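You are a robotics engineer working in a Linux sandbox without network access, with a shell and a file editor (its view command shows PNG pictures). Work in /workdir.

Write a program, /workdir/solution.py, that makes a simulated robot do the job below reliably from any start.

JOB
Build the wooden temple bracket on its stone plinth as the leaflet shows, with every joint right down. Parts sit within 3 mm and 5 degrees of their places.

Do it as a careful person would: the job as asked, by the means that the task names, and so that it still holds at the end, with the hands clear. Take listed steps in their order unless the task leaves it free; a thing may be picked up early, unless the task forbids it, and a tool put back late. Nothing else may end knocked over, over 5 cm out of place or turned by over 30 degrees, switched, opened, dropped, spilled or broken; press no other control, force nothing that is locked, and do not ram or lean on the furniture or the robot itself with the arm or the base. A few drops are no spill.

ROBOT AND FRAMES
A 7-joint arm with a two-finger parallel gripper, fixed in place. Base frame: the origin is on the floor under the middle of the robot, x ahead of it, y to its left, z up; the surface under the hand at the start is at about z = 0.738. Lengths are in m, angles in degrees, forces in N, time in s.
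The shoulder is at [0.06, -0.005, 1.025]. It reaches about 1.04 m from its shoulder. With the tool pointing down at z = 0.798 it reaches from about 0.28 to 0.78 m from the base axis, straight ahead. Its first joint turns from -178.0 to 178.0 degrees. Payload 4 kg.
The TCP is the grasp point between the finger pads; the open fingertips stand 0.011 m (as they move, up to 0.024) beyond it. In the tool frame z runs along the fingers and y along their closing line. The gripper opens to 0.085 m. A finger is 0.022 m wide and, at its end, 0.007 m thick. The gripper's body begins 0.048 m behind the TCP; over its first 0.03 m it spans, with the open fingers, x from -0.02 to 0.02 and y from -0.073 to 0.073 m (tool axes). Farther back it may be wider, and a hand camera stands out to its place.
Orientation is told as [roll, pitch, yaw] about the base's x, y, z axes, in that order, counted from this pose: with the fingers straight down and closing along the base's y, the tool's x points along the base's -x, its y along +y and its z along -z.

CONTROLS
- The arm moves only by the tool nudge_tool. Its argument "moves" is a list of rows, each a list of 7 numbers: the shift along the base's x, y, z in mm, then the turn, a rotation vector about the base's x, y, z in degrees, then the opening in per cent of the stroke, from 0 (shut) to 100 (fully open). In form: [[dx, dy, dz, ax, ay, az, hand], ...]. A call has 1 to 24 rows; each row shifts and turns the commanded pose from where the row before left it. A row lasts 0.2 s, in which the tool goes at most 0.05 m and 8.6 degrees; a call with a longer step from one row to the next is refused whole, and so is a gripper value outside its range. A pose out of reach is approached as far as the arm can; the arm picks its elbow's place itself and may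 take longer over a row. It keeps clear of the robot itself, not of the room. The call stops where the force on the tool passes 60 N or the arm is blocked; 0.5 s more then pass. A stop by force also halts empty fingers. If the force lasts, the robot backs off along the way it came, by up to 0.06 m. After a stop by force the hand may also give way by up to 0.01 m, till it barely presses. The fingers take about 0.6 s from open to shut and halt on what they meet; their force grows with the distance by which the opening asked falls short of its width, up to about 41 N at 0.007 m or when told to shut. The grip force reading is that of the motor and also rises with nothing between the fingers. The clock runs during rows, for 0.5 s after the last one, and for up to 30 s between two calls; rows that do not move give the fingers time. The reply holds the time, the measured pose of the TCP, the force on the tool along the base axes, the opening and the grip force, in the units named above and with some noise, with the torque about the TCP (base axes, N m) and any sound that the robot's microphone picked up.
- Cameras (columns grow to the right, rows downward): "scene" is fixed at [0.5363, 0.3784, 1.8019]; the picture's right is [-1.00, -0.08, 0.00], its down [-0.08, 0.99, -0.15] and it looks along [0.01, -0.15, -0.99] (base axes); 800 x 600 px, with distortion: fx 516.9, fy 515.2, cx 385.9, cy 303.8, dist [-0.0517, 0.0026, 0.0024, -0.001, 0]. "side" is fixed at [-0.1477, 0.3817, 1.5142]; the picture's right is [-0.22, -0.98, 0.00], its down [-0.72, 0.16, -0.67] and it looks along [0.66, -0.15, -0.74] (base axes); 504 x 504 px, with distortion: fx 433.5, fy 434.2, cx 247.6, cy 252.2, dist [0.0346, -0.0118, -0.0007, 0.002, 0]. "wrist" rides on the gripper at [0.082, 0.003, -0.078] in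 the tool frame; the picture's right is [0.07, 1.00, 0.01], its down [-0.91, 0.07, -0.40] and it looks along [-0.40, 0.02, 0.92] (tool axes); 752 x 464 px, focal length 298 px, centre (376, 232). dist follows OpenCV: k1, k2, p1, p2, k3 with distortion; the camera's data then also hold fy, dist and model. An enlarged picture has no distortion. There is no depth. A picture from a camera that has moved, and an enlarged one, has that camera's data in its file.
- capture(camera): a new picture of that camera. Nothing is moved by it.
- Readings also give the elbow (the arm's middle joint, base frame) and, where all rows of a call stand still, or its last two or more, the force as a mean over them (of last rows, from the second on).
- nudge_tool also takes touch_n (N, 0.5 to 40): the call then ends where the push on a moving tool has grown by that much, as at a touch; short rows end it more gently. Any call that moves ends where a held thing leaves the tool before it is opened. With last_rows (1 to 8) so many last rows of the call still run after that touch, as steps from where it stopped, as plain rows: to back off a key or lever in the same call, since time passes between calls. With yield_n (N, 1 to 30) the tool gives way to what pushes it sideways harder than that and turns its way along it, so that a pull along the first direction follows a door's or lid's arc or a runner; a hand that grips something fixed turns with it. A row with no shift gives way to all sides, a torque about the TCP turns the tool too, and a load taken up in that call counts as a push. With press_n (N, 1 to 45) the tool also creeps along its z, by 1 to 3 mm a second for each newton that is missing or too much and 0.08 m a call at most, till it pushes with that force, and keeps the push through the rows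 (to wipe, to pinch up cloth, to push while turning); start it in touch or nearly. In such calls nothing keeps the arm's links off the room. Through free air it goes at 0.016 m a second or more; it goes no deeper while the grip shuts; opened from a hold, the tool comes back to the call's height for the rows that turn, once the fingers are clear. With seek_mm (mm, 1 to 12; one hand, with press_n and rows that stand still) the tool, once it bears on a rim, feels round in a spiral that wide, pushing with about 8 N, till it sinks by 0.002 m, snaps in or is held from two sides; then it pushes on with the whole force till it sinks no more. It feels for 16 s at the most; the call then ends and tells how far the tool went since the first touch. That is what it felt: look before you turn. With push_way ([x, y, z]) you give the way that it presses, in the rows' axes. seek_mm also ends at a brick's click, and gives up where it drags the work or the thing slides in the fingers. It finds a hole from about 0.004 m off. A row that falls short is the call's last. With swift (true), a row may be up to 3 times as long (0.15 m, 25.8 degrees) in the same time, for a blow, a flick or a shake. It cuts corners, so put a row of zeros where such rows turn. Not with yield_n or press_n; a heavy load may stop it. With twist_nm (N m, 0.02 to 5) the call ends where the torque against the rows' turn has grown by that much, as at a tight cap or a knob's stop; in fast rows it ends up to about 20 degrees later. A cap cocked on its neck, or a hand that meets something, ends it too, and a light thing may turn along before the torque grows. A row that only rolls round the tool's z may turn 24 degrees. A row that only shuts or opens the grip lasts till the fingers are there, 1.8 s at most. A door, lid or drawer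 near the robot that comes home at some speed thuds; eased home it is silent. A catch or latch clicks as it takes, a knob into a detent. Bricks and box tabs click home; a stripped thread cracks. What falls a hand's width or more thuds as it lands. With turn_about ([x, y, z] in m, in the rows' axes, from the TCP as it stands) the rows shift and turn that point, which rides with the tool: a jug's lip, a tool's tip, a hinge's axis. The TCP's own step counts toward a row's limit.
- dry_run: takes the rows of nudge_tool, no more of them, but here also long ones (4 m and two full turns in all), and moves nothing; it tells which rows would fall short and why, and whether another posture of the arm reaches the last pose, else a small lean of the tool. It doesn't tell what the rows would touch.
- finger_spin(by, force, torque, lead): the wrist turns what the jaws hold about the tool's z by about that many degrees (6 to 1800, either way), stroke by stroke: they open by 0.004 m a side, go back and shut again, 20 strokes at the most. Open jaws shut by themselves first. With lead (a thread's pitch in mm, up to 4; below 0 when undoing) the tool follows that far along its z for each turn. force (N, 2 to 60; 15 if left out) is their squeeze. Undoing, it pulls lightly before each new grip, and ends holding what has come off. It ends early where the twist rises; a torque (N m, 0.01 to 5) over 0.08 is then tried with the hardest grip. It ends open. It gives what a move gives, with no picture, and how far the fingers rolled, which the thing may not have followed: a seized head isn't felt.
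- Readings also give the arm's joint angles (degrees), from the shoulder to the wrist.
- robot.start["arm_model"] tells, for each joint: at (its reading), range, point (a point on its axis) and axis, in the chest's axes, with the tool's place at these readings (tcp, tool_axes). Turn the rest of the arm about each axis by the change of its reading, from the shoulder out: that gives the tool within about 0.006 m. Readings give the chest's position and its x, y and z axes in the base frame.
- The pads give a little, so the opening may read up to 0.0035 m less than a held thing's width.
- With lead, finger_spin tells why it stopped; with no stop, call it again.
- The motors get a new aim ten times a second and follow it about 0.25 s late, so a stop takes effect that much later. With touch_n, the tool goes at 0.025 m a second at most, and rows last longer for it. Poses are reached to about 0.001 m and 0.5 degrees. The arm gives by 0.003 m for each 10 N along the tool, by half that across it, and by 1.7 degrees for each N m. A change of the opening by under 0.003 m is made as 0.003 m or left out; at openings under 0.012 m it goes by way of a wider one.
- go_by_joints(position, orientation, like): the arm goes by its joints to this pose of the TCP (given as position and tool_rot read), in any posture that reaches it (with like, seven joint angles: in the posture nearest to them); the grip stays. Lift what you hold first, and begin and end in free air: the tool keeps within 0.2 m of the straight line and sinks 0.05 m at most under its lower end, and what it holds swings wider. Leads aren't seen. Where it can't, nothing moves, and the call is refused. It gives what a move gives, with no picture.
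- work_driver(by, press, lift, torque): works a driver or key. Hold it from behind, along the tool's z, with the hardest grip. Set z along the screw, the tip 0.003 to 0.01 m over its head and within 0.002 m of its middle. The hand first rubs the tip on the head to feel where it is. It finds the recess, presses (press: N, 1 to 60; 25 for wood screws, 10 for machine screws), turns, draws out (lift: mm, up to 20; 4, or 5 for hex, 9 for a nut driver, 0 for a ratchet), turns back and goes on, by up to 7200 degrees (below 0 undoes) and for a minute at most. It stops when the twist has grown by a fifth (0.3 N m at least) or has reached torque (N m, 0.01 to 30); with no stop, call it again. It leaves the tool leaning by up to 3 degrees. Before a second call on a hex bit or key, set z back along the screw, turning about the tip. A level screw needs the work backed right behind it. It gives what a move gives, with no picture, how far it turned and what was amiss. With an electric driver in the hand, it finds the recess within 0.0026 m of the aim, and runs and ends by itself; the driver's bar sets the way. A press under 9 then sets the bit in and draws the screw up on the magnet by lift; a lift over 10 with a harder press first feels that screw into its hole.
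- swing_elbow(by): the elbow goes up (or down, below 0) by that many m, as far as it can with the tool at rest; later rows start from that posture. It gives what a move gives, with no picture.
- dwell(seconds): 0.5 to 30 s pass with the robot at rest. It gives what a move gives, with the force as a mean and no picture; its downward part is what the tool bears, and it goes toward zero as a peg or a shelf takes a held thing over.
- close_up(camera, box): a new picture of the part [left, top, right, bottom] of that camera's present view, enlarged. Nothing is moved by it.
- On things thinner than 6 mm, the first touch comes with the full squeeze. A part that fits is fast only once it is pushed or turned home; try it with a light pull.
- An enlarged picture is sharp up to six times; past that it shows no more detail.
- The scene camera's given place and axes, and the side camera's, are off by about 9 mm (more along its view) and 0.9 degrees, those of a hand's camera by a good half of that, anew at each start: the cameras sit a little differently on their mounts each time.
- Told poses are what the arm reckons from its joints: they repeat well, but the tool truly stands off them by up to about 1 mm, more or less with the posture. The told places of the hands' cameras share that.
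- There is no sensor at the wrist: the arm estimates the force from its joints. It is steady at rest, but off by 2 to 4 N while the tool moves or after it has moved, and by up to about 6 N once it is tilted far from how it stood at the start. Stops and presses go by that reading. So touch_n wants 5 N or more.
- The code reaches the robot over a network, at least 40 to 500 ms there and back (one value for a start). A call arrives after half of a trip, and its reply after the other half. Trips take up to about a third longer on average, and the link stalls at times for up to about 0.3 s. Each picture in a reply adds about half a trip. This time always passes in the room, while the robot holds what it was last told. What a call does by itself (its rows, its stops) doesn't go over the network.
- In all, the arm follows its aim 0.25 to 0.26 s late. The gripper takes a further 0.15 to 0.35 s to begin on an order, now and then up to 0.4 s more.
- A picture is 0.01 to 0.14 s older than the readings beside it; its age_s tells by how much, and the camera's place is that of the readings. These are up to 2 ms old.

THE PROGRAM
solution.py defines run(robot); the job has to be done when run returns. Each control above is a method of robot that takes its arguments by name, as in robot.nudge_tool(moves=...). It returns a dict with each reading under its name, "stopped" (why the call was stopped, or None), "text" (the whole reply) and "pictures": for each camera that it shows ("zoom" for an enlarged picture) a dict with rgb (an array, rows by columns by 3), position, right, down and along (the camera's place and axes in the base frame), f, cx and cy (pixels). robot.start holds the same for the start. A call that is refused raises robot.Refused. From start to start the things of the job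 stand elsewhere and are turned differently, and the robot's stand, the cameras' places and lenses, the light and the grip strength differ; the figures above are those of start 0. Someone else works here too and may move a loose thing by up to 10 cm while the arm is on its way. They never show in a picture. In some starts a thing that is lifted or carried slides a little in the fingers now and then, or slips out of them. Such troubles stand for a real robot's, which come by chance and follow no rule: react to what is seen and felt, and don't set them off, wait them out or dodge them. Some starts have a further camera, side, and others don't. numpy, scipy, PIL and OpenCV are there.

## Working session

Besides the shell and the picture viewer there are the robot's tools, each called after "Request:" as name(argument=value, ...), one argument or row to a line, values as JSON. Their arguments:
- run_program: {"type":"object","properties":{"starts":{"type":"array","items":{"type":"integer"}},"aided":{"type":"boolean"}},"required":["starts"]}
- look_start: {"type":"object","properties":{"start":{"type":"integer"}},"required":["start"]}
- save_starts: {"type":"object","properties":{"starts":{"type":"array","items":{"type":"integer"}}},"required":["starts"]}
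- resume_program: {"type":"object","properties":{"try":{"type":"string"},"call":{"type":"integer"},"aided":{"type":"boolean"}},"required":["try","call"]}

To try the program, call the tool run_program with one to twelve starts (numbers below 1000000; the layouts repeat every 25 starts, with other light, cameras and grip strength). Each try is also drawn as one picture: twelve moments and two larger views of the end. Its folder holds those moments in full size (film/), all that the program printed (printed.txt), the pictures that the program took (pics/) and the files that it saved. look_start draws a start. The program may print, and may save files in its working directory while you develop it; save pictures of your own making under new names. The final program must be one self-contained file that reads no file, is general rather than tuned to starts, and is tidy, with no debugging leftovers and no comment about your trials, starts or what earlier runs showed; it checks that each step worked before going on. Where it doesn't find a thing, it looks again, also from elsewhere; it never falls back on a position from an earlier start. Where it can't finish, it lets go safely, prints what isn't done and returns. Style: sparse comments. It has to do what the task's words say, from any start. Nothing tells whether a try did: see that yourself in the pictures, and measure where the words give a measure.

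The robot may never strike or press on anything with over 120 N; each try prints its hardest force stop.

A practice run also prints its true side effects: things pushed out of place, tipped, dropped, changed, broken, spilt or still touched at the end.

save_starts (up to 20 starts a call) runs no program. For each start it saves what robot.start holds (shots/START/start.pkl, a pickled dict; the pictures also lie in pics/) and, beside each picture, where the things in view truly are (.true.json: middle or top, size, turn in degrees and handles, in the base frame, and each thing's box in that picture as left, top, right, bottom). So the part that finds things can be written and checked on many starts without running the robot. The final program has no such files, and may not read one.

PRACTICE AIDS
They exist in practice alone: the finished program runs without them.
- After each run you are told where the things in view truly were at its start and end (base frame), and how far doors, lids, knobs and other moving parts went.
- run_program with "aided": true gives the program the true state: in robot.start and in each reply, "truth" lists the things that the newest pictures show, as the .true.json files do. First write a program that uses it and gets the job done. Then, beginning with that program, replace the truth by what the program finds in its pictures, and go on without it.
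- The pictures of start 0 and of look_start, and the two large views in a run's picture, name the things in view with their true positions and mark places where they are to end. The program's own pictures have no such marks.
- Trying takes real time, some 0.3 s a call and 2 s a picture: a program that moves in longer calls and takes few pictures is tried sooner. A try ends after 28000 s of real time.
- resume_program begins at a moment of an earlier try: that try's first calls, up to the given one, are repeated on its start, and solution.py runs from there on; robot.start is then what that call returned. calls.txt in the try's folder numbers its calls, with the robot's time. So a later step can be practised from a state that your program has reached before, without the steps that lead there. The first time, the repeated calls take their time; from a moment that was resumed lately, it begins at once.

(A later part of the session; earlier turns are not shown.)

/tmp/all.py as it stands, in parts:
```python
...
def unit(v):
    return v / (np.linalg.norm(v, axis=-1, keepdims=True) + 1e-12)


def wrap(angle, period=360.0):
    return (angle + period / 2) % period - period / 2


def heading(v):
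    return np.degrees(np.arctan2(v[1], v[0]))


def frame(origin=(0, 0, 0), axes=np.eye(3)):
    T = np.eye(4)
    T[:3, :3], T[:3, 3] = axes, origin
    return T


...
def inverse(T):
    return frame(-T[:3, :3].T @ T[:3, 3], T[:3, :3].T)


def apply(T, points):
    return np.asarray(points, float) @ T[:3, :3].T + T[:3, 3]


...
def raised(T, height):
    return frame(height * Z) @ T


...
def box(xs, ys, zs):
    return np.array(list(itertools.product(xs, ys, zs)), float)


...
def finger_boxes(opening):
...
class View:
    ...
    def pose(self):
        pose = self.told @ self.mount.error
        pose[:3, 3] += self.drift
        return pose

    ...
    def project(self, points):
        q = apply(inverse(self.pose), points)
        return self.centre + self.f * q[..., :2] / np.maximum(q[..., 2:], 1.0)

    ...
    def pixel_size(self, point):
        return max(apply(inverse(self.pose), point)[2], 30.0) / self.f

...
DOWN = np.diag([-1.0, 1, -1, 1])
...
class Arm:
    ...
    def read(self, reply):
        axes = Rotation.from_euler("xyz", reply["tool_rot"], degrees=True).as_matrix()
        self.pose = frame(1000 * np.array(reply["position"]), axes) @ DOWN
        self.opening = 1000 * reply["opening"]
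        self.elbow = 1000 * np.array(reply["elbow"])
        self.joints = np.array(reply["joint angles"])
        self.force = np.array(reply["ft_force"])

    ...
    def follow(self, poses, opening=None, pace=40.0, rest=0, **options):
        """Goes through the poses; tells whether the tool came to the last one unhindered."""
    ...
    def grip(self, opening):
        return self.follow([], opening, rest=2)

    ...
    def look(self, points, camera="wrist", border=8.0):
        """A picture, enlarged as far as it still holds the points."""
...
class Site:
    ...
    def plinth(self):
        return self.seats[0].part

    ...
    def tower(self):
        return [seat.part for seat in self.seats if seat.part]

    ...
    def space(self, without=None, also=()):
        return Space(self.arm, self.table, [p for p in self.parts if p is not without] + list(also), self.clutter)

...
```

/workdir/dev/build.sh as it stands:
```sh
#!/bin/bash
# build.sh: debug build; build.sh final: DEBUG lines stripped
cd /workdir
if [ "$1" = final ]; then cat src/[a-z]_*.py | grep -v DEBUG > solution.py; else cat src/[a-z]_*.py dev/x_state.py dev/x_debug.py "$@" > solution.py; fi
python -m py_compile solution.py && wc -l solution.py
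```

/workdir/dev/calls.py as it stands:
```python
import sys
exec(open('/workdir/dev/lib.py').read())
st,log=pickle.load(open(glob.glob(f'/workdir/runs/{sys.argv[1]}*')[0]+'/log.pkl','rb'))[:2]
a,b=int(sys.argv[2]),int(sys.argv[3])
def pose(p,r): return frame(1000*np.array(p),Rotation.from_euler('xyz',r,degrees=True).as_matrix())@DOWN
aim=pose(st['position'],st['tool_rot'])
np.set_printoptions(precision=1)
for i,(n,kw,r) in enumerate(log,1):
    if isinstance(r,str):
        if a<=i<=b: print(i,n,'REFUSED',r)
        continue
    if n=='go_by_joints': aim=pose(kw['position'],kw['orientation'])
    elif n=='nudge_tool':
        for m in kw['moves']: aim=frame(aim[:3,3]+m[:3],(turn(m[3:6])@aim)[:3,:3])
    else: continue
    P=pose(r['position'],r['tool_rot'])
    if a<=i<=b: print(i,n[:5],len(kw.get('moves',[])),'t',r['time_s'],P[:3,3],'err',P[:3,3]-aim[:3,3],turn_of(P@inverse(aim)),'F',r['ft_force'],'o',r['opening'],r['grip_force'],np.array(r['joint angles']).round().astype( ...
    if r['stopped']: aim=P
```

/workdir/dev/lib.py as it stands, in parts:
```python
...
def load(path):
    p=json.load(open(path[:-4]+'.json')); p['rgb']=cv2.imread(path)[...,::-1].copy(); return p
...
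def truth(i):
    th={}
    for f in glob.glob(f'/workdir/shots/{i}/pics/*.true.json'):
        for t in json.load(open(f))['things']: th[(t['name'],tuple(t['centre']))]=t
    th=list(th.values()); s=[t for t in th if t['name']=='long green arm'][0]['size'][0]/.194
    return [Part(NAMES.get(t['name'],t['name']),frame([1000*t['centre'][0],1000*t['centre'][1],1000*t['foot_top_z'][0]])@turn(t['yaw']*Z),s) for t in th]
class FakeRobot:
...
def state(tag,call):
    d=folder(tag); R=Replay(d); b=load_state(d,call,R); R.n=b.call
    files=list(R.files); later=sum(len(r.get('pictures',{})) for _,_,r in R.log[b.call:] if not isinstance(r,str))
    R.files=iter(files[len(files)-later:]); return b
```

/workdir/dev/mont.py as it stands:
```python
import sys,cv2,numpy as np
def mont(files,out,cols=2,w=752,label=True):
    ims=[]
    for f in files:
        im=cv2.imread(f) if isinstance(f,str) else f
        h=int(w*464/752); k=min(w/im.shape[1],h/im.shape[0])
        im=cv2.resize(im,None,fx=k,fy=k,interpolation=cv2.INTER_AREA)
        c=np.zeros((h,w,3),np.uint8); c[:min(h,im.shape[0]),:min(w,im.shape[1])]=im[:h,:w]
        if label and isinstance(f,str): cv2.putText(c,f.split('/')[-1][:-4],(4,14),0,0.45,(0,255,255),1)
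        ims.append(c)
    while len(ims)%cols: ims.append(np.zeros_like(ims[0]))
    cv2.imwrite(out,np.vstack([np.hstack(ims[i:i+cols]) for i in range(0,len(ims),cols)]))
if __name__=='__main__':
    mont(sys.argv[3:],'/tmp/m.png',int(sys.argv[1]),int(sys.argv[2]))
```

```bash
cd /workdir; awk '($1>=400 && $1<=456)' runs/017_start8/debug.txt | cut -c1-200; python dev/calls.py 017_start8 440 475 | cut -c1-220; ls runs/017_start8/v4*
```

```text
401  570  508 tower [-0.24  0.06 -0.  ] 0.85 (0.87 0.81)
401  570  508 SEATED blue beam [ 1.47  2.09 -1.56] [0.71 0.44 0.36] 0.94
401  570  508 === plan blue beam [650.35 407.83 747.33] 0.25 (7 10.50 15.00 [-35.4    0.    28.66])
404  576  511 locate blue beam [-0.01 -0.75 -0.09] 0.93
407  580  513 gripped 18.90 18.91 [ 2.  -1.2  1.6]
410  585  519 held [-0.48  0.29 -0.09] [-0.   -0.65 -0.02] (0.95)
410  585  519 tower [-0.01  0.11 -0.  ] 0.82 (0.00)
410  585  519   sight ([ 1.08 -0.3  24.51] [-0.13 -0.84 -0.05]) F [ 1.1 -1.8 -0.4]
413  587  521 held [-0.07  0.05  0.48] [ 0.01  0.19 -0.05] (0.96)
413  587  521   sight ([-0.41 -0.74 10.65] [-0.3   0.13 -0.04]) F [ 2.5 -2.4 -1.4]
416  589  523 held [-0.04  0.02  0.3 ] [ 0.01  0.18 -0.01] (0.96)
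416  589  523   sight ([-0.45 -0.72 10.85] [-0.3   0.31 -0.03]) F [ 2.  -3.1 -1.6]
419  591  524 held [-0.04 -0.04  0.36] [-0.    0.23  0.02] (0.96)
419  591  524   sight ([-0.17 -0.44 11.13] [-0.16  0.06 -0.03]) F [ 3.1 -3.7 -3.6]
421  593  529 held [0.02 0.05 0.15] [ 0.    0.15 -0.02] (0.96)
421  593  529   sight ([-0.04  0.6  -0.2 ] [-0.15  0.2  -0.02]) F [ 2.3 -1.8 -2.8]
424  597  532 tower [ 0.04  0.35 -0.  ] 0.81 (0.96 0.90)
424  597  532 SEATED blue beam [-0.07  1.44 -0.88] [0.12 0.42 0.03] 0.97
424  597  532 === plan green beam [710.61  38.69 747.33] 0.72 (7 13.66 0.00 [-44.12   0.    31.68])
427  603  536 locate green beam [0.54 1.23 0.12] 0.99
430  608  538 gripped 18.90 18.91 [ 2.9 -0.7 -0.9]
432  611  540 stopped stopped in row 5: the held thing left the tool; the commanded pose is now the measured one [ 3.1 -1.   0.1]
432  611  540 TROUBLE green beam the hand was stopped on its way
433  612  541 opening 0.00 18.90 [685.2   4.3 909.4]
441  622  549 found green beam [677.39  43.06 747.33] 0.94 0.00
441  622  549 === plan green beam [677.39  43.06 747.33] 1.04 (7 13.66 15.00 [-26.3   -0.    41.93])
444  635  555 locate green beam [ 0.25 -0.21 -0.86] 0.89
447  639  557 gripped 18.90 18.91 [ 0.4 -3.6 -0.3]
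451  649  568 held [0.38 0.27 0.02] [ 0.01 -0.08  0.12] (0.74 0.73 0.74 0.58 0.64 0.37)
451  649  568 tower [-0.23  0.17 -0.  ] 0.82 (1.00 0.93 1.00)
451  649  568   sight ([ 0.26  0.92 37.05] [-0.22  0.11  0.52]) F [ 2.4 -2.4 -1.8]
454  651  571 held [ 0.05 -0.17 -0.21] [-0.    0.05  0.12] (0.72 0.72 0.76 0.62 0.60 0.40)
454  651  571   sight ([-0.98 -0.41 23.79] [-0.18  0.23 -0.12]) F [ 3.5 -3.1 -1.8]
456  656  583 held [-2.39 -0.07 -1.88] [-0.   -3.73 -0.03] (0.65 0.66 0.74 0.60 0.64 0.49)
456  656  583   sight ([ 2.62 -0.37  4.27] [ 0.06 -3.93 -0.21]) F [ 2.5 -2.7 -0.2]
456  656  583 TROUBLE retry green beam
442 nudge 24 t 629.9 [672.6   6.1 963.2] err [ 0.7  1.6 -0.6] [-0.2  0.1 -0.1] F [2.9, -1.2, -0.6] o 0.0326 0.0 [ 5 50 13 44 -9 91 -9]  
443 nudge 21 t 634.6 [652.9  16.5 806.4] err [-0.3  1.3 -2.1] [ 0.  -0.1 -0.2] F [1.3, -1.8, -1.4] o 0.0326 0.0 [ 10  49  26  85 -44  49 -94]  
445 nudge 3 t 635.9 [654.1  15.3 792. ] err [-0.4  1.4 -1.4] [ 0.1 -0.1 -0.1] F [0.1, -2.4, -2.0] o 0.0326 0.0 [ 10  50  25  86 -45  48 -93]  
446 nudge 6 t 637.7 [654.1  15.4 769.9] err [-0.4  1.5 -1.6] [ 0.1 -0.2 -0.2] F [0.5, -3.6, -0.2] o 0.0326 0.1 [  9  52  24  86 -46  45 -92]  
447 nudge 2 t 639.0 [653.9  15.7 769.6] err [-0.6  1.8 -1.9] [ 0.1 -0.1 -0.1] F [0.4, -3.6, -0.3] o 0.0189 30.6 [  9  52  24  86 -46  45 -92]  
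448 nudge 2 t 640.0 [654.5  15.7 783.9] err [-0.1  2.  -1.6] [ 0.  -0.1 -0.2] F [1.7, -2.3, -1.1] o 0.0189 29.3 [  9  51  25  86 -45  47 -93]  
449 nudge 24 t 645.9 [546.1 126.2 971.4] err [ 0.5  1.7 -1.9] [ 0.1 -0.   0.1] F [3.1, -0.5, -1.5] o 0.0189 30.1 [16 41  4 63 -3 92  0]  
450 nudge 14 t 649.2 [483.2 189.7 992.9] err [ 0.6  1.1 -1.2] [-0.   0.1 -0.1] F [2.4, -2.4, -1.8] o 0.0189 30.0 [ 24  29 -14  80  19  80  53]  
452 nudge 1 t 650.4 [482.8 189.4 984.9] err [ 0.9  0.5 -0.9] [ 0.   0.1 -0.1] F [4.0, -2.3, -1.3] o 0.0189 29.8 [ 24  30 -13  81  19  79  52]  
453 nudge 2 t 651.3 [482.4 190.4 979.4] err [ 0.6  1.3 -1.3] [-0.   0.2 -0.1] F [3.5, -3.1, -1.8] o 0.0189 29.7 [ 24  30 -13  82  20  78  52]  
455 nudge 18 t 655.7 [482.3 188.9 957.4] err [0.5 0.6 0.9] [-0.4 -0.1 -0.3] F [2.5, -2.7, -0.2] o 0.0189 29.6 [ 25  31 -13  84  20  75  50]  
457 nudge 11 t 658.7 [482.7 189.1 984.3] err [ 0.9  0.8 -0.2] [ 0.1  0.2 -0.2] F [2.4, -0.8, -2.6] o 0.0189 29.8 [ 24  30 -14  82  19  79  52]  
458 nudge 5 t 660.3 [483.  189.7 992.1] err [ 1.   0.9 -0.4] [-0.1 -0.2 -0.1] F [2.8, -1.0, -1.8] o 0.0189 30.6 [ 22  28 -14  82  17  77  55]  
460 nudge 1 t 661.5 [482.6 191.1 985.5] err [ 0.9  1.4 -0. ] [ 0.  -0.3  0.1] F [3.0, -1.5, -3.5] o 0.0189 30.7 [ 24  29 -13  82  19  78  52]  
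461 nudge 2 t 662.5 [482.1 189.7 979.6] err [ 0.4  0.2 -0.8] [-0.   0.1  0.2] F [1.9, -1.1, -2.8] o 0.0189 29.6 [ 24  30 -14  82  19  78  52]  
462 nudge 2 t 663.5 [482.6 190.4 979.7] err [ 0.7  0.6 -1. ] [-0.1  0.2  0.2] F [0.6, -1.2, -1.5] o 0.0189 29.5 [ 24  30 -13  82  19  78  52]  
464 nudge 1 t 664.4 [482.9 190.7 985.3] err [ 0.8  1.  -0.2] [0.2 0.1 0.1] F [1.8, -1.4, -2.5] o 0.0189 30.0 [ 24  30 -14  81  19  79  52]  
465 nudge 2 t 665.4 [482.5 190.4 979.4] err [ 0.4  0.8 -1. ] [0.1 0.2 0.1] F [2.3, -2.0, -2.5] o 0.0189 29.8 [ 24  30 -14  82  19  78  52]  
467 nudge 1 t 666.4 [482.9 190.5 985.1] err [0.8 1.  0.1] [-0.  -0.   0.1] F [2.2, -1.9, -2.4] o 0.0189 29.7 [ 24  30 -13  81  19  79  52]  
468 nudge 2 t 667.4 [483.  190.8 979.2] err [ 1.   1.4 -0.6] [-0.1  0.1  0. ] F [2.4, -1.5, -1.9] o 0.0189 30.1 [ 24  30 -13  82  20  78  51]  
469 nudge 2 t 668.3 [483.1 190.8 979.4] err [ 1.1  1.6 -0.5] [-0.1  0.1  0. ] F [2.5, -1.6, -2.2] o 0.0189 29.7 [ 24  30 -13  82  20  78  51]  
470 nudge 2 t 669.3 [482.5 189.5 979.4] err [ 0.7  0.5 -0.5] [-0.2  0.1  0. ] F [3.1, -1.7, -2.1] o 0.0189 30.2 [ 24  30 -13  82  20  78  51]  
471 nudge 2 t 670.2 [482.5 189.6 979.2] err [ 0.6  0.4 -0.7] [-0.2  0.1  0. ] F [3.1, -1.6, -2.2] o 0.0189 29.7 [ 24  30 -13  82  20  78  51]  
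473 nudge 18 t 674.6 [482.6 190.3 957.4] err [0.6 0.7 1.3] [-0.2 -0.1  0. ] F [1.1, -1.8, 2.0] o 0.0189 30.2 [ 24  31 -13  84  20  75  50]  
475 nudge 4 t 676.1 [482.6 190.3 957.1] err [0.6 0.7 1. ] [-0.1 -0.1  0. ] F [1.3, -1.7, 1.9] o 0.0189 29.8 [ 24  31 -13  84  20  74  50]  
runs/017_start8/v401_tower.jpg
runs/017_start8/v404_locate.jpg
runs/017_start8/v410_tower.jpg
runs/017_start8/v424_tower.jpg
runs/017_start8/v427_locate.jpg
runs/017_start8/v444_locate.jpg
runs/017_start8/v451_held.jpg
runs/017_start8/v451_tower.jpg
runs/017_start8/v454_held.jpg
runs/017_start8/v456_held.jpg
runs/017_start8/v459_held.jpg
runs/017_start8/v459_tower.jpg
runs/017_start8/v463_held.jpg
runs/017_start8/v466_held.jpg
runs/017_start8/v472_held.jpg
runs/017_start8/v474_held.jpg
runs/017_start8/v477_held.jpg
runs/017_start8/v480_held.jpg
runs/017_start8/v483_held.jpg
```

```bash
cd /workdir/runs/017_start8; python ../../dev/mont.py 3 600 v159_locate.jpg v209_tower.jpg v444_locate.jpg v451_tower.jpg v456_held.jpg v459_tower.jpg v472_held.jpg v474_held.jpg v477_held.jpg; ls film
```

```text
00_0s.png
01_30s.png
02_62s.png
03_98s.png
04_126s.png
05_160s.png
06_226s.png
07_289s.png
08_362s.png
09_446s.png
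10_618s.png
11_694s.png
```

View /tmp/m.png

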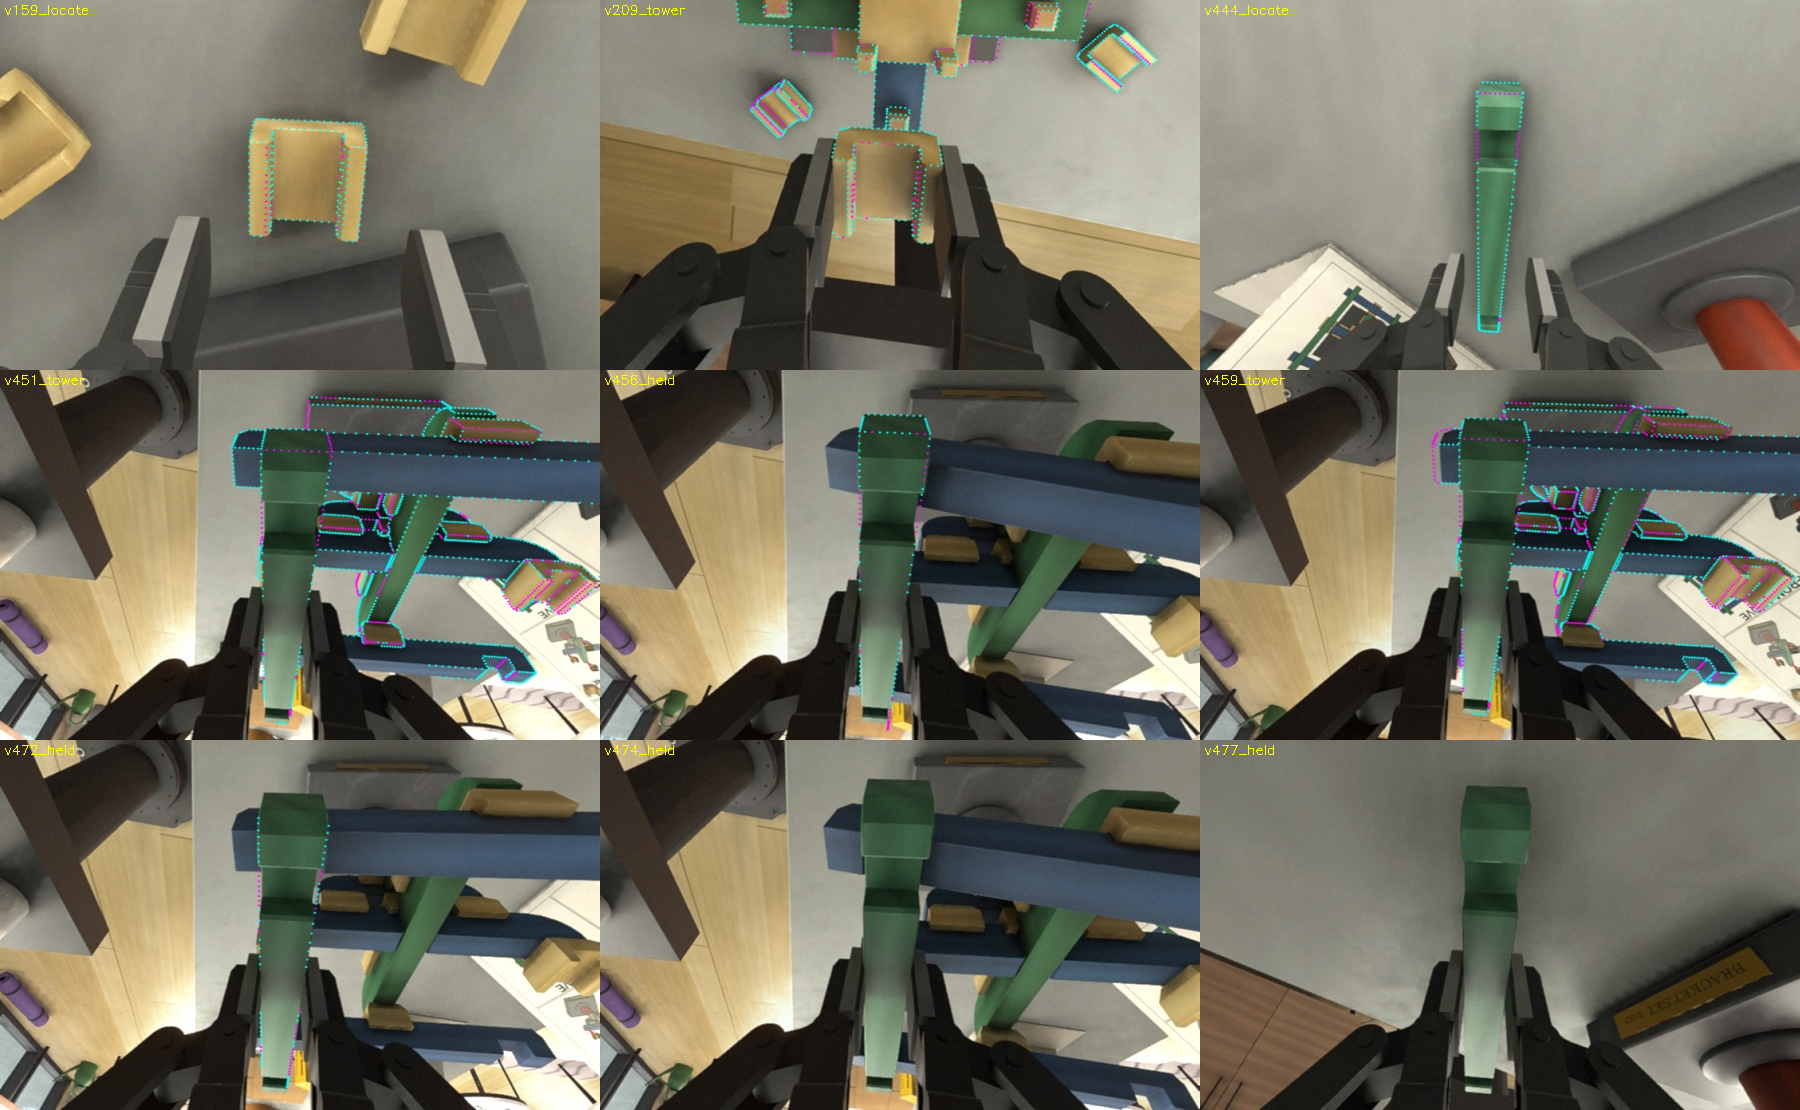

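View /workdir/runs/017_start8/film.png

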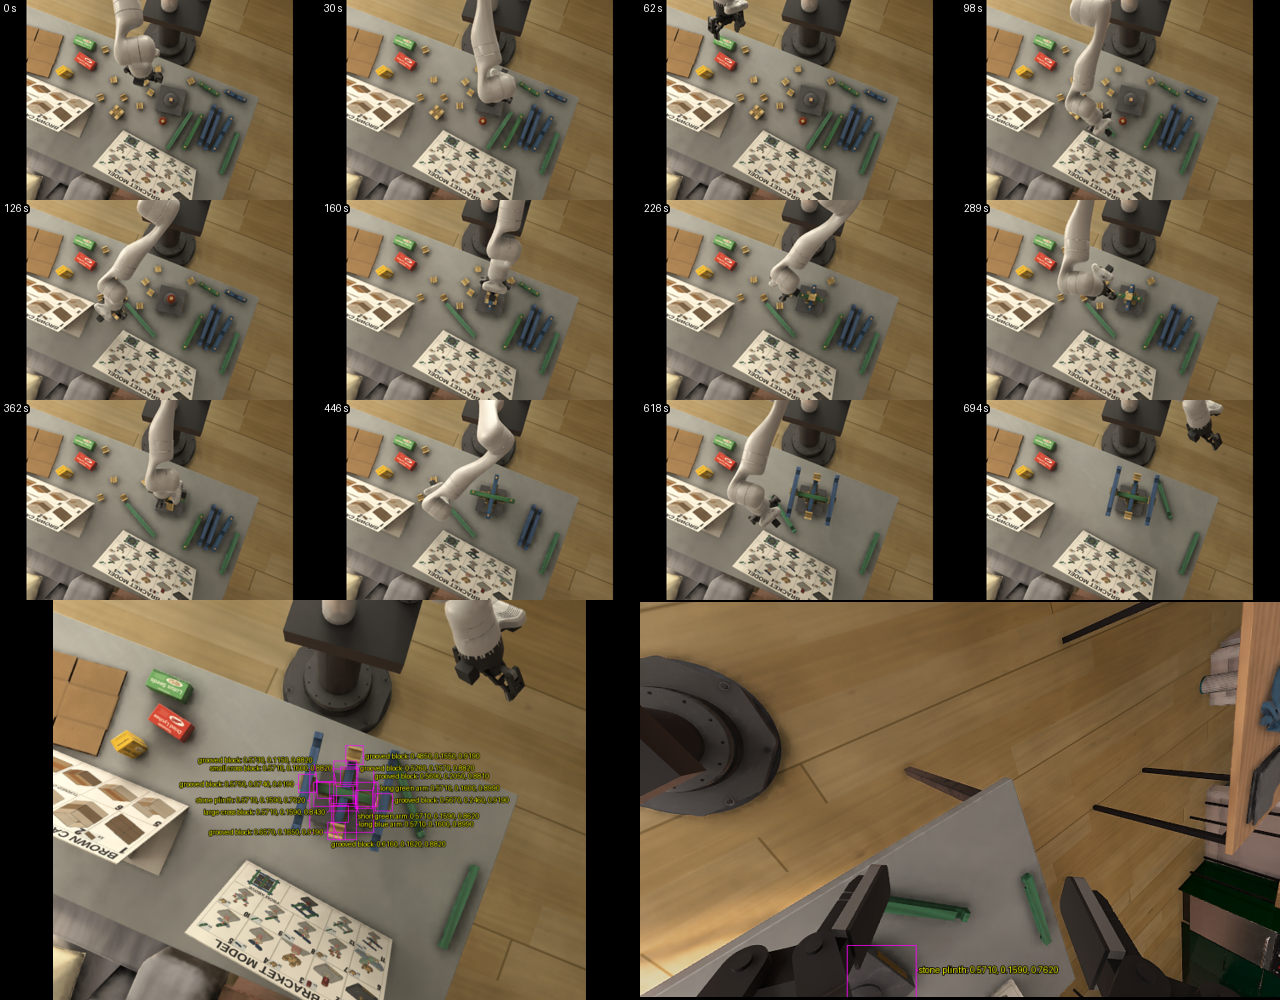

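```bash
cd /workdir; cat > /tmp/t.py <<'EOF'
exec(open('/workdir/dev/lib.py').read())
b=state('17:8',160); log=b.arm.robot.log
for i in (158,160,161,204,205,206,207):
    r=log[i-1][2]; b.arm.read(r); T=b.arm.pose
    print(i,T[:3,3],heading(T[:,0]),r['ft_force'],r['wrist_torque'],r['elbow'])
for i in (160,205,207):
    b.arm.read(log[i-1][2]); T=b.arm.pose
    for p in b.tower[1:]:
        q=apply(inverse(T),p.corners); k=np.hypot(q[:,0],q[:,1]).argsort()[:4]; print(i,p.kind,q[k].round(0).tolist())
q=apply(inverse(T),b.clutter); k=np.linalg.norm(q-(80,0,-100),axis=1).argsort()[:5]; print(q[k])
EOF
python /tmp/t.py; python - <<'EOF'
import cv2
im=cv2.imread('/workdir/runs/017_start8/film/06_226s.png'); print(im.shape)
h,w=im.shape[:2]
cv2.imwrite('/tmp/m.png',cv2.resize(im[int(.15*h):int(.65*h),int(.3*w):int(.75*w)],None,fx=3,fy=3,interpolation=cv2.INTER_CUBIC))
EOF
```

```text
158 [561.   45.6 805. ] -107.10000000000001 [0.2, 0.9, -1.5] [-0.25, 0.07, 0.06] [0.335, 0.1471, 1.308]
160 [562.   46.8 788.7] -107.0 [1.6, 0.0, -0.4] [-0.04, 0.19, 0.15] [0.3428, 0.1482, 1.299]
161 [563.3  43.7 775.8] -107.2 [0.1, -1.6, -1.9] [0.18, 0.01, 0.07] [0.3511, 0.1399, 1.295]
204 [561.7  46.6 788.8] -106.90000000000002 [-0.7, -1.2, 0.0] [0.3, -0.11, 0.1] [0.343, 0.142, 1.3019]
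205 [562.7  42.5 767.9] -107.2 [1.8, -7.4, 0.2] [0.79, 0.27, -0.02] [0.355, 0.135, 1.2929]
206 [562.4  43.7 766.4] -107.10000000000001 [0.7, -6.3, 0.7] [0.74, 0.2, 0.06] [0.355, 0.1379, 1.2913]
207 [561.3  47.  779.6] -107.1 [1.4, -6.0, -0.8] [0.72, 0.13, 0.0] [0.3471, 0.1421, 1.2979]
160 column [[-90.0, 20.0, 16.0], [-90.0, 21.0, -36.0], [-91.0, 17.0, 16.0], [-89.0, 24.0, 16.0]]
160 large cross block [[-80.0, 25.0, -70.0], [-81.0, 24.0, -57.0], [-81.0, 24.0, -69.0], [-74.0, 40.0, -50.0]]
160 short blue arm [[-97.0, 31.0, -82.0], [-97.0, 30.0, -57.0], [-97.0, 30.0, -57.0], [-97.0, 30.0, -70.0]]
160 short green arm [[-49.0, 12.0, -74.0], [-49.0, 12.0, -82.0], [-51.0, 13.0, -69.0], [-56.0, -6.0, -74.0]]
160 small cross block [[-89.0, 34.0, -90.0], [-89.0, 34.0, -95.0], [-89.0, 34.0, -95.0], [-89.0, 34.0, -102.0]]
205 column [[-94.0, 23.0, -3.0], [-95.0, 19.0, -3.0], [-93.0, 26.0, -3.0], [-95.0, 23.0, -55.0]]
205 large cross block [[-86.0, 26.0, -76.0], [-86.0, 27.0, -89.0], [-86.0, 26.0, -88.0], [-79.0, 43.0, -69.0]]
205 short blue arm [[-103.0, 33.0, -76.0], [-103.0, 33.0, -76.0], [-103.0, 33.0, -89.0], [-103.0, 34.0, -101.0]]
205 short green arm [[-55.0, 14.0, -94.0], [-55.0, 14.0, -102.0], [-57.0, 15.0, -88.0], [-62.0, -4.0, -94.0]]
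205 small cross block [[-95.0, 37.0, -109.0], [-95.0, 37.0, -114.0], [-95.0, 37.0, -114.0], [-95.0, 37.0, -121.0]]
207 column [[-90.0, 20.0, 7.0], [-90.0, 20.0, -45.0], [-91.0, 17.0, 7.0], [-89.0, 23.0, 7.0]]
207 large cross block [[-80.0, 24.0, -79.0], [-81.0, 23.0, -66.0], [-81.0, 23.0, -78.0], [-74.0, 40.0, -59.0]]
207 short blue arm [[-97.0, 31.0, -91.0], [-97.0, 30.0, -66.0], [-97.0, 30.0, -66.0], [-98.0, 30.0, -79.0]]
207 short green arm [[-50.0, 11.0, -83.0], [-50.0, 11.0, -92.0], [-51.0, 12.0, -78.0], [-56.0, -7.0, -83.0]]
207 small cross block [[-89.0, 34.0, -99.0], [-89.0, 34.0, -104.0], [-89.0, 34.0, -104.0], [-89.0, 34.0, -111.0]]
[[ 317.69  -36.09    8.93]
 [ 323.13  -22.12   10.68]
 [ 315.78  -67.9     9.29]
 [ 327.47  -28.26    3.72]
 [  -3.62 -223.56   27.64]]
(400, 640, 3)
```

```bash
cd /workdir; cat > /tmp/t.py <<'EOF'
exec(open('/workdir/dev/lib.py').read())
res=[]
for i in range(25):
    st=pickle.load(open(f'/workdir/shots/{i}/start.pkl','rb'))
    arm=Arm(FakeRobot(st))
    for c in ('side','scene'):
        if c in arm.first:
            v=arm.first[c]; e=apply(inverse(arm.pose),v.eye)-(0,0,-100); res.append((unit(e),np.linalg.norm(e),i,c,v,arm))
res.sort(key=lambda r:-r[0][2])
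ims=[]
for e,d,i,c,v,arm in res[:8]:
    print(i,c,e,d)
    p=v.project(apply(arm.pose,(0,0,-110))); h=int(170/v.pixel_size(apply(arm.pose,(0,0,-110))))
    k=450/(2*h); im=cv2.resize(cv2.getRectSubPix(v.rgb[...,::-1].copy(),(2*h,2*h),tuple(p)),(450,450),interpolation=cv2.INTER_CUBIC)
    im=(255*(im/255)**0.6).astype(np.uint8)
    for q,col in (((-52,12,-95),(0,0,255)),((82,0,-78),(0,255,0)),((0,0,0),(255,0,0))):
        cv2.circle(im,tuple(((v.project(apply(arm.pose,q))-p)*k+225).astype(int)),3,col,-1)
    ims.append(im)
cv2.imwrite('/tmp/m.png',np.vstack([np.hstack(ims[:4]),np.hstack(ims[4:])]))
EOF
python /tmp/t.py
```

```text
9 side [-0.45 -0.87 -0.22] 1082.7532036433788
24 side [-0.37 -0.9  -0.25] 953.1608258840687
16 side [ 0.89  0.33 -0.3 ] 817.0707374517826
19 side [ 0.55 -0.76 -0.35] 1254.9259978181979
17 side [-0.37 -0.86 -0.36] 1003.8290193055786
23 side [-0.41 -0.83 -0.38] 1031.4020495685247
22 side [-0.28 -0.88 -0.39] 1712.0219553919137
8 side [ 0.21  0.89 -0.4 ] 957.5302136225258
```

View /tmp/m.png

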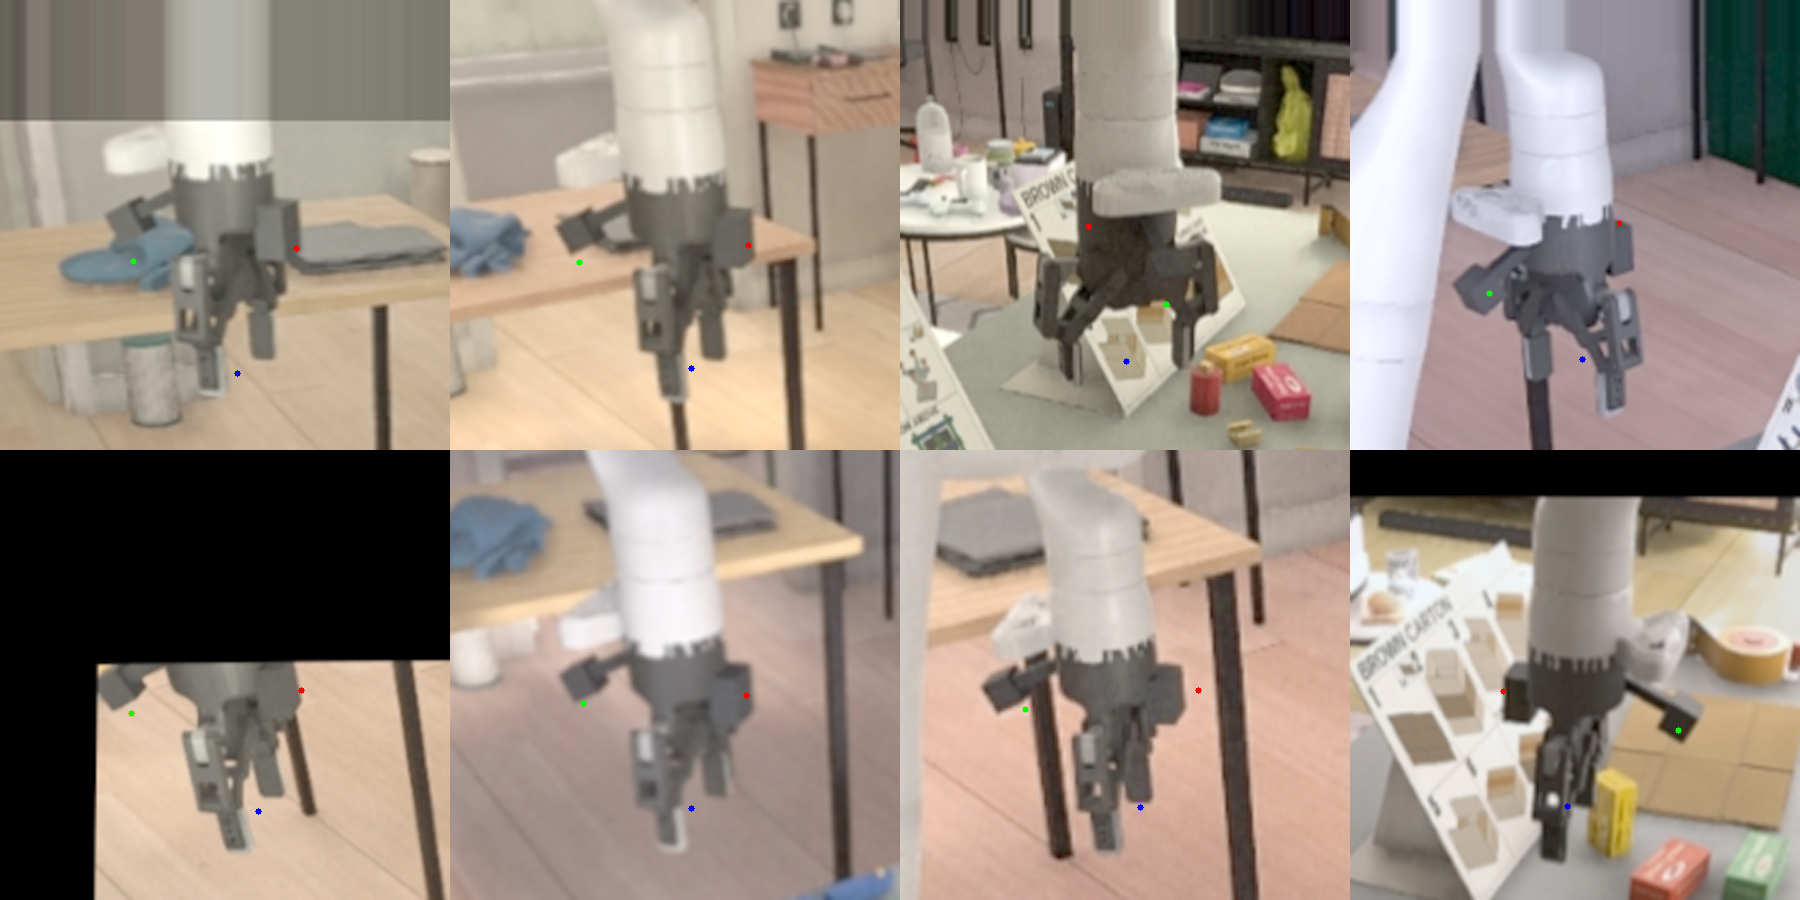

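```bash
cd /workdir; cat > dev/x_hand.py <<'EOF'
def _run(robot):
    arm = Arm(robot); eye = arm.first['scene'].eye
    arm.follow([raised(arm.aim, 150)])
    spot = np.array([620., 400, 1250]); up = unit(eye - spot); z = unit(spot - arm.shoulder); z = unit(z - up * (z @ up))
    out = []
    for k, (y, o) in enumerate(((up, 20), (np.cross(z, up), 20), (-np.cross(z, up), 50))):
        tool = frame(spot + 90 * z, np.c_[np.cross(y, z), y, z])
        angles = Rotation.from_matrix((tool @ DOWN)[:3, :3]).as_euler("xyz", degrees=True)
        arm.read(robot.go_by_joints(position=(tool[:3, 3] / 1000).tolist(), orientation=angles.tolist())); arm.aim = tool
        arm.grip(o)
        for pts in (box((-90, 90), (-60, 60), (-210, 30)), box((-30, 30), (-30, 30), (-70, 25))):
            v = arm.look(apply(tool, pts), 'scene', 5)
            out.append((v.rgb, v.pose, v.f, v.centre, arm.pose, arm.opening, arm.camera))
    pickle.dump(out, open('hand.pkl', 'wb'))
EOF
dev/build.sh dev/x_hand.py
```

```text
1830 solution.py
```

Request:
run_program(
  starts=[0],
)

```text
start 0: the program ran to its end; ended at 2 s after 2 calls; force stops 0; side effects: none; picture: runs/018_start0/film.png
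truly, at the start (base frame, m): stone plinth middle [0.566, 0.321, 0.762], turned 59.0 degrees; round column middle [0.723, 0.187, 0.768], turned 159.0 degrees; large cross block middle [0.667, 0.106, 0.753], turned 108.0 degrees; short blue arm middle [0.286, 0.387, 0.753], turned 133.0 degrees; short green arm middle [0.442, 0.225, 0.753], turned 170.0 degrees; grooved block middle [0.76, -0.074, 0.748], turned -116.0 degrees; grooved block middle [0.892, 0.253, 0.748], turned -167.0 degrees; grooved block middle [0.534, 0.147, 0.748], turned 135.0 degrees; grooved block middle [0.643, 0.009, 0.748], turned -23.0 degrees; small cross block middle [0.599, 0.155, 0.748], turned -57.0 degrees; long blue arm middle [0.289, 0.572, 0.753], turned -122.0 degrees; long green arm middle [0.417, 0.468, 0.753], turned 47.0 degrees; grooved block middle [0.75, 0.141, 0.748], turned 61.0 degrees; grooved block middle [0.756, 0.035, 0.748], turned -84.0 degrees; grooved block middle [0.875, 0.128, 0.748], turned -107.0 degrees; grooved block middle [0.716, 0.249, 0.748], turned 153.0 degrees
truly, at the end (base frame, m): stone plinth middle [0.566, 0.321, 0.762], turned 59.0 degrees; round column middle [0.723, 0.187, 0.768], turned 159.0 degrees; large cross block middle [0.667, 0.106, 0.753], turned 108.0 degrees; short blue arm middle [0.286, 0.387, 0.753], turned 133.0 degrees; short green arm middle [0.442, 0.225, 0.753], turned 170.0 degrees; grooved block middle [0.76, -0.074, 0.748], turned -116.0 degrees; grooved block middle [0.892, 0.253, 0.748], turned -167.0 degrees; grooved block middle [0.534, 0.147, 0.748], turned 135.0 degrees; grooved block middle [0.643, 0.009, 0.748], turned -23.0 degrees; small cross block middle [0.599, 0.155, 0.748], turned -57.0 degrees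; long blue arm middle [0.289, 0.572, 0.753], turned -122.0 degrees; long green arm middle [0.417, 0.468, 0.753], turned 47.0 degrees; grooved block middle [0.75, 0.141, 0.748], turned 61.0 degrees; grooved block middle [0.756, 0.035, 0.748], turned -84.0 degrees; grooved block middle [0.875, 0.128, 0.748], turned -107.0 degrees; grooved block middle [0.716, 0.249, 0.748], turned 153.0 degrees
 68, in call
           ~~~~~~~~~~~~^^
Refused: it found no way there; nothing moved
```

```bash
cd /workdir; cat > dev/x_hand.py <<'EOF'
def _run(robot):
    arm = Arm(robot); eye = arm.first['scene'].eye
    arm.follow([frame((150, 60, 100)) @ arm.aim])
    spot = np.array([720., 290, 1200]); up = unit(eye - spot); z = unit(spot - arm.shoulder); z = unit(z - up * (z @ up))
    out = []; y0 = np.cross(z, up) * np.sign(np.cross(z, up)[1])
    for k, (y, o) in enumerate(((y0, 20), (up, 20), (-y0, 50))):
        tool = frame(spot + 90 * z, np.c_[np.cross(y, z), y, z])
        arm.follow([tool], o, rest=5)
        for pts in (box((-90, 90), (-60, 60), (-210, 30)), box((-30, 30), (-30, 30), (-70, 25))):
            v = arm.look(apply(arm.pose, pts), 'scene', 5)
            out.append((v.rgb, v.pose, v.f, v.centre, arm.pose, arm.opening, arm.camera))
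    pickle.dump(out, open('hand.pkl', 'wb'))
EOF
dev/build.sh dev/x_hand.py
```

```text
1828 solution.py
```

Request:
run_program(
  starts=[0],
)

```text
start 0: the program ran to its end; ended at 17 s after 10 calls; force stops 0; side effects: none; picture: runs/019_start0/film.png
truly, at the start (base frame, m): stone plinth middle [0.566, 0.321, 0.762], turned 59.0 degrees; round column middle [0.723, 0.187, 0.768], turned 159.0 degrees; large cross block middle [0.667, 0.106, 0.753], turned 108.0 degrees; short blue arm middle [0.286, 0.387, 0.753], turned 133.0 degrees; short green arm middle [0.442, 0.225, 0.753], turned 170.0 degrees; grooved block middle [0.76, -0.074, 0.748], turned -116.0 degrees; grooved block middle [0.892, 0.253, 0.748], turned -167.0 degrees; grooved block middle [0.534, 0.147, 0.748], turned 135.0 degrees; grooved block middle [0.643, 0.009, 0.748], turned -23.0 degrees; small cross block middle [0.599, 0.155, 0.748], turned -57.0 degrees; long blue arm middle [0.289, 0.572, 0.753], turned -122.0 degrees; long green arm middle [0.417, 0.468, 0.753], turned 47.0 degrees; grooved block middle [0.75, 0.141, 0.748], turned 61.0 degrees; grooved block middle [0.756, 0.035, 0.748], turned -84.0 degrees; grooved block middle [0.875, 0.128, 0.748], turned -107.0 degrees; grooved block middle [0.716, 0.249, 0.748], turned 153.0 degrees
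truly, at the end (base frame, m): stone plinth middle [0.566, 0.321, 0.762], turned 59.0 degrees; round column middle [0.723, 0.187, 0.768], turned 159.0 degrees; large cross block middle [0.667, 0.106, 0.753], turned 108.0 degrees; short blue arm middle [0.286, 0.387, 0.753], turned 133.0 degrees; short green arm middle [0.442, 0.225, 0.753], turned 170.0 degrees; grooved block middle [0.76, -0.074, 0.748], turned -116.0 degrees; grooved block middle [0.892, 0.253, 0.748], turned -167.0 degrees; grooved block middle [0.534, 0.147, 0.748], turned 135.0 degrees; grooved block middle [0.643, 0.009, 0.748], turned -23.0 degrees; small cross block middle [0.599, 0.155, 0.748], turned -57.0 degrees; long blue arm middle [0.289, 0.572, 0.753], turned -122.0 degrees; long green arm middle [0.417, 0.468, 0.753], turned 47.0 degrees; grooved block middle [0.75, 0.141, 0.748], turned 61.0 degrees; grooved block middle [0.756, 0.035, 0.748], turned -84.0 degrees; grooved block middle [0.875, 0.128, 0.748], turned -107.0 degrees; grooved block middle [0.716, 0.249, 0.748], turned 153.0 degrees
```

```bash
cd /workdir; cat > /tmp/t.py <<'EOF'
exec(open('/workdir/dev/lib.py').read())
out=pickle.load(open('runs/019_start0/hand.pkl','rb'))
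b=state('17:0',100); E=b.arm.mounts['scene'].error; sp=b.space()
ims=[]
for k in (2,0):
    rgb,P,f,c,T,o,cam=out[k]; P=P@E
    pr=lambda q:(lambda q:c+f*q[...,:2]/q[...,2:])(apply(inverse(P)@T,q))
    print(apply(inverse(T),P[:3,3]),o,cam[:3,3])
    K=3.4; ax=0 if k==2 else 1
    u,v=np.meshgrid(np.arange(-80 if k==2 else -80,120 if k==2 else 80,1/K),np.arange(-230,40,1/K))
    q=np.zeros(u.shape+(3,)); q[...,ax]=u; q[...,2]=v
    im=cv2.remap(rgb[...,::-1].copy(),pr(q).astype(np.float32),None,cv2.INTER_CUBIC); im=(255*(im/255)**0.6).astype(np.uint8)
    for s in sp.housing.solids+finger_boxes(o):
        cv2.polylines(im,[cv2.convexHull(((s[:,[ax,2]]-(u[0,0],v[0,0]))*K).astype(np.int32))],1,(0,0,255),1)
    for x in range(-80,121,20): cv2.putText(im,str(x),(int((x-u[0,0])*K)-8,24),0,0.4,(255,0,0)); cv2.line(im,(int((x-u[0,0])*K),0),(int((x-u[0,0])*K),10),(255,0,0))
    for z in range(-220,41,20): cv2.putText(im,str(z),(0,int((z-v[0,0])*K)+4),0,0.4,(255,0,0))
    ims.append(im)
cv2.imwrite('/tmp/m.png',np.hstack(ims))
EOF
python /tmp/t.py
```

```text
[ -4.72 632.62 -92.89] 19.900000000000002 [ 82.3   3.6 -78.3]
[-633.87   -1.74  -95.64] 19.900000000000002 [ 82.3   3.6 -78.3]
```

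View /tmp/m.png

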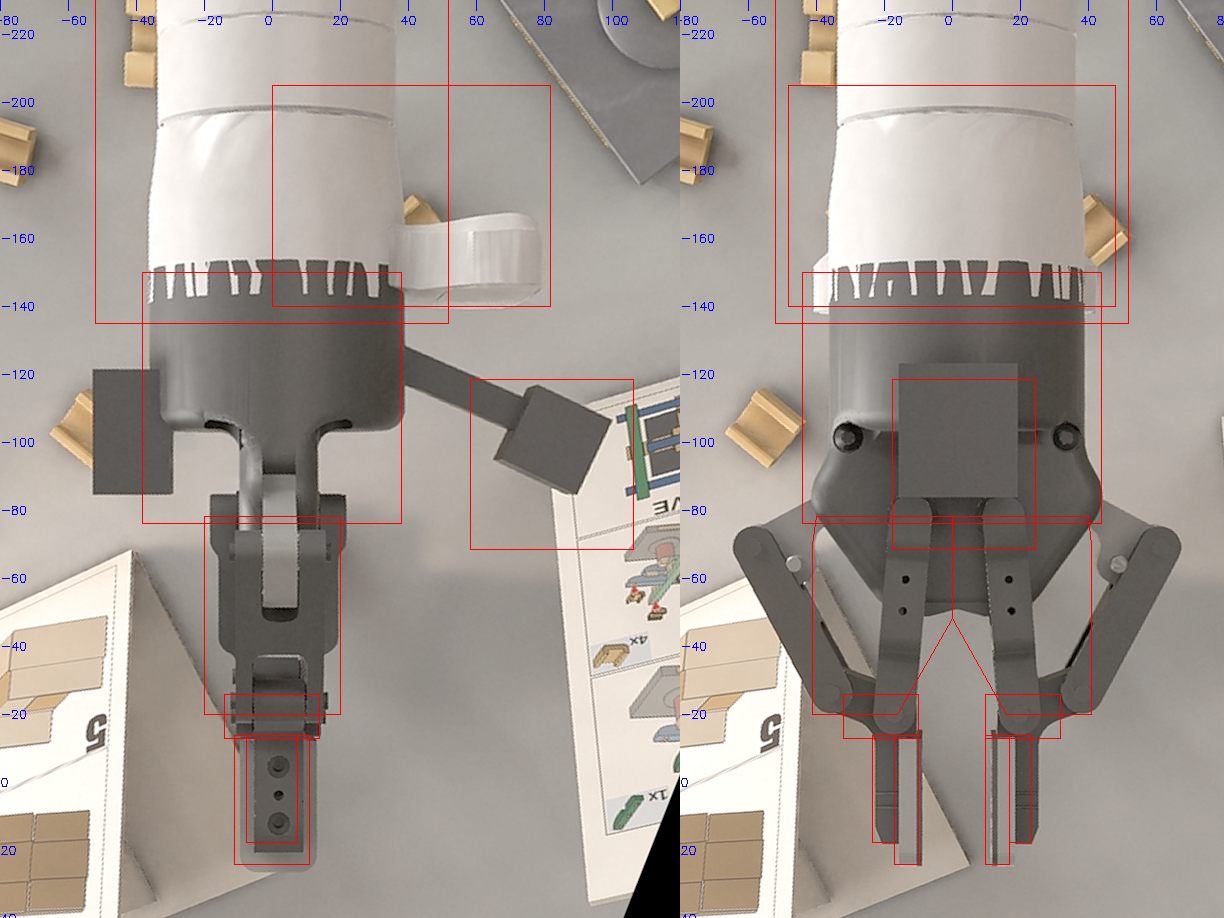

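```bash
cd /workdir; grep SEATED runs/017_start8/debug.txt | cut -c1-120; cat > /tmp/t.py <<'EOF'
exec(open('/workdir/dev/lib.py').read())
for tag in ['15:%d'%i for i in range(8)]+['16:0','16:3','17:0','17:8']:
    try: b=state(tag,62)
    except Exception as e: print(tag,e); continue
    if not b.plinth: continue
    t=[p for p in truth(int(tag.split(':')[1])) if p.kind=='plinth'][0]
    print(tag,(b.plinth.pose-t.pose)[:3,3],'%.2f'%wrap(heading(b.plinth.pose[:,0])-heading(t.pose[:,0]),90),'%.4f'%(b.scale/t.scale))
EOF
python /tmp/t.py; python -c "
import json;d=json.load(open('/workdir/shots/8/pics/000_scene.true.json'));print([k for k in d]);print(d['things'][0]); print([t['name'] for t in d['things']])"
```

```text
 87  122  105 SEATED column [ 0.37 -0.01 -0.12] [-0.14 -0.05  1.38] 0.97
104  146  128 SEATED large cross block [ 0.02 -0.36 -0.21] [0.06 0.15 0.12] 0.96
120  168  147 SEATED short blue arm [-0.6   0.22 -0.59] [ 0.17  0.24 -0.02] 0.98
139  193  168 SEATED short green arm [-0.52 -0.45 -0.54] [-0.48  0.41  0.11] 0.98
156  216  193 SEATED small cross block [ 0.6  -0.24 -0.17] [ 0.18  0.1  -0.25] 0.97
217  318  271 SEATED grooved block [ 0.52  0.67 -0.38] [ 0.12  0.05 -0.14] 0.95
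234  343  293 SEATED grooved block [-0.02  0.73 -0.04] [-0.19  0.22  0.09] 0.96
251  364  313 SEATED grooved block [-1.14 -0.02 -0.88] [-0.02  0.2   0.24] 0.98
268  385  334 SEATED grooved block [-1.44 -0.43 -0.04] [-0.43  0.12 -0.27] 0.98
284  408  355 SEATED long blue arm [-0.39 -0.68 -0.79] [-0.5  -0.06  0.05] 0.95
304  436  384 SEATED long green arm [-0.61  0.37 -0.5 ] [-0.17  0.4   0.16] 0.97
322  464  407 SEATED grooved block [-0.56 -0.33 -0.31] [-0.06  0.    0.36] 0.98
340  490  433 SEATED grooved block [-0.59  0.28  0.02] [0.1  0.15 0.11] 0.98
358  515  457 SEATED grooved block [ 0.2   1.69 -0.31] [ 0.07 -0.6  -0.08] 0.97
376  541  481 SEATED grooved block [ 0.38  0.97 -0.38] [ 0.13 -0.43 -0.02] 0.97
401  570  508 SEATED blue beam [ 1.47  2.09 -1.56] [0.71 0.44 0.36] 0.94
424  597  532 SEATED blue beam [-0.07  1.44 -0.88] [0.12 0.42 0.03] 0.97
15:0 [-0.06  0.63  0.17] 0.18 1.0020
15:2 [ 0.57  0.44 -0.33] 0.43 1.0020
15:3 [0.36 0.22 0.24] 0.33 1.0022
15:5 [0.51 0.81 1.4 ] -0.33 1.0025
15:6 [-0.55  0.81  0.31] -0.34 0.9996
15:7 [-0.3   0.47 -0.7 ] 0.12 1.0008
16:0 [-0.08  0.65  0.22] 0.15 1.0020
16:3 [0.36 0.22 0.25] 0.31 1.0021
17:0 [-0.1   0.63  0.2 ] 0.16 1.0021
17:8 [-0.39 -0.31 -0.17] 0.06 1.0039
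['time_s', 'things']
{'name': 'stone plinth', 'centre': [0.571, 0.159, 0.762], 'size': [0.136, 0.138, 0.05], 'yaw': -176.0, 'tilt': 0, 'foot_top_z': [0.737, 0.787], 'box': [385, 253, 481, 348]}
['stone plinth', 'round column', 'large cross block', 'short blue arm', 'short green arm', 'grooved block', 'grooved block', 'grooved block', 'grooved block', 'small cross block', 'long blue arm', 'long green arm', 'grooved block', 'grooved block', 'grooved block', 'grooved block']
```

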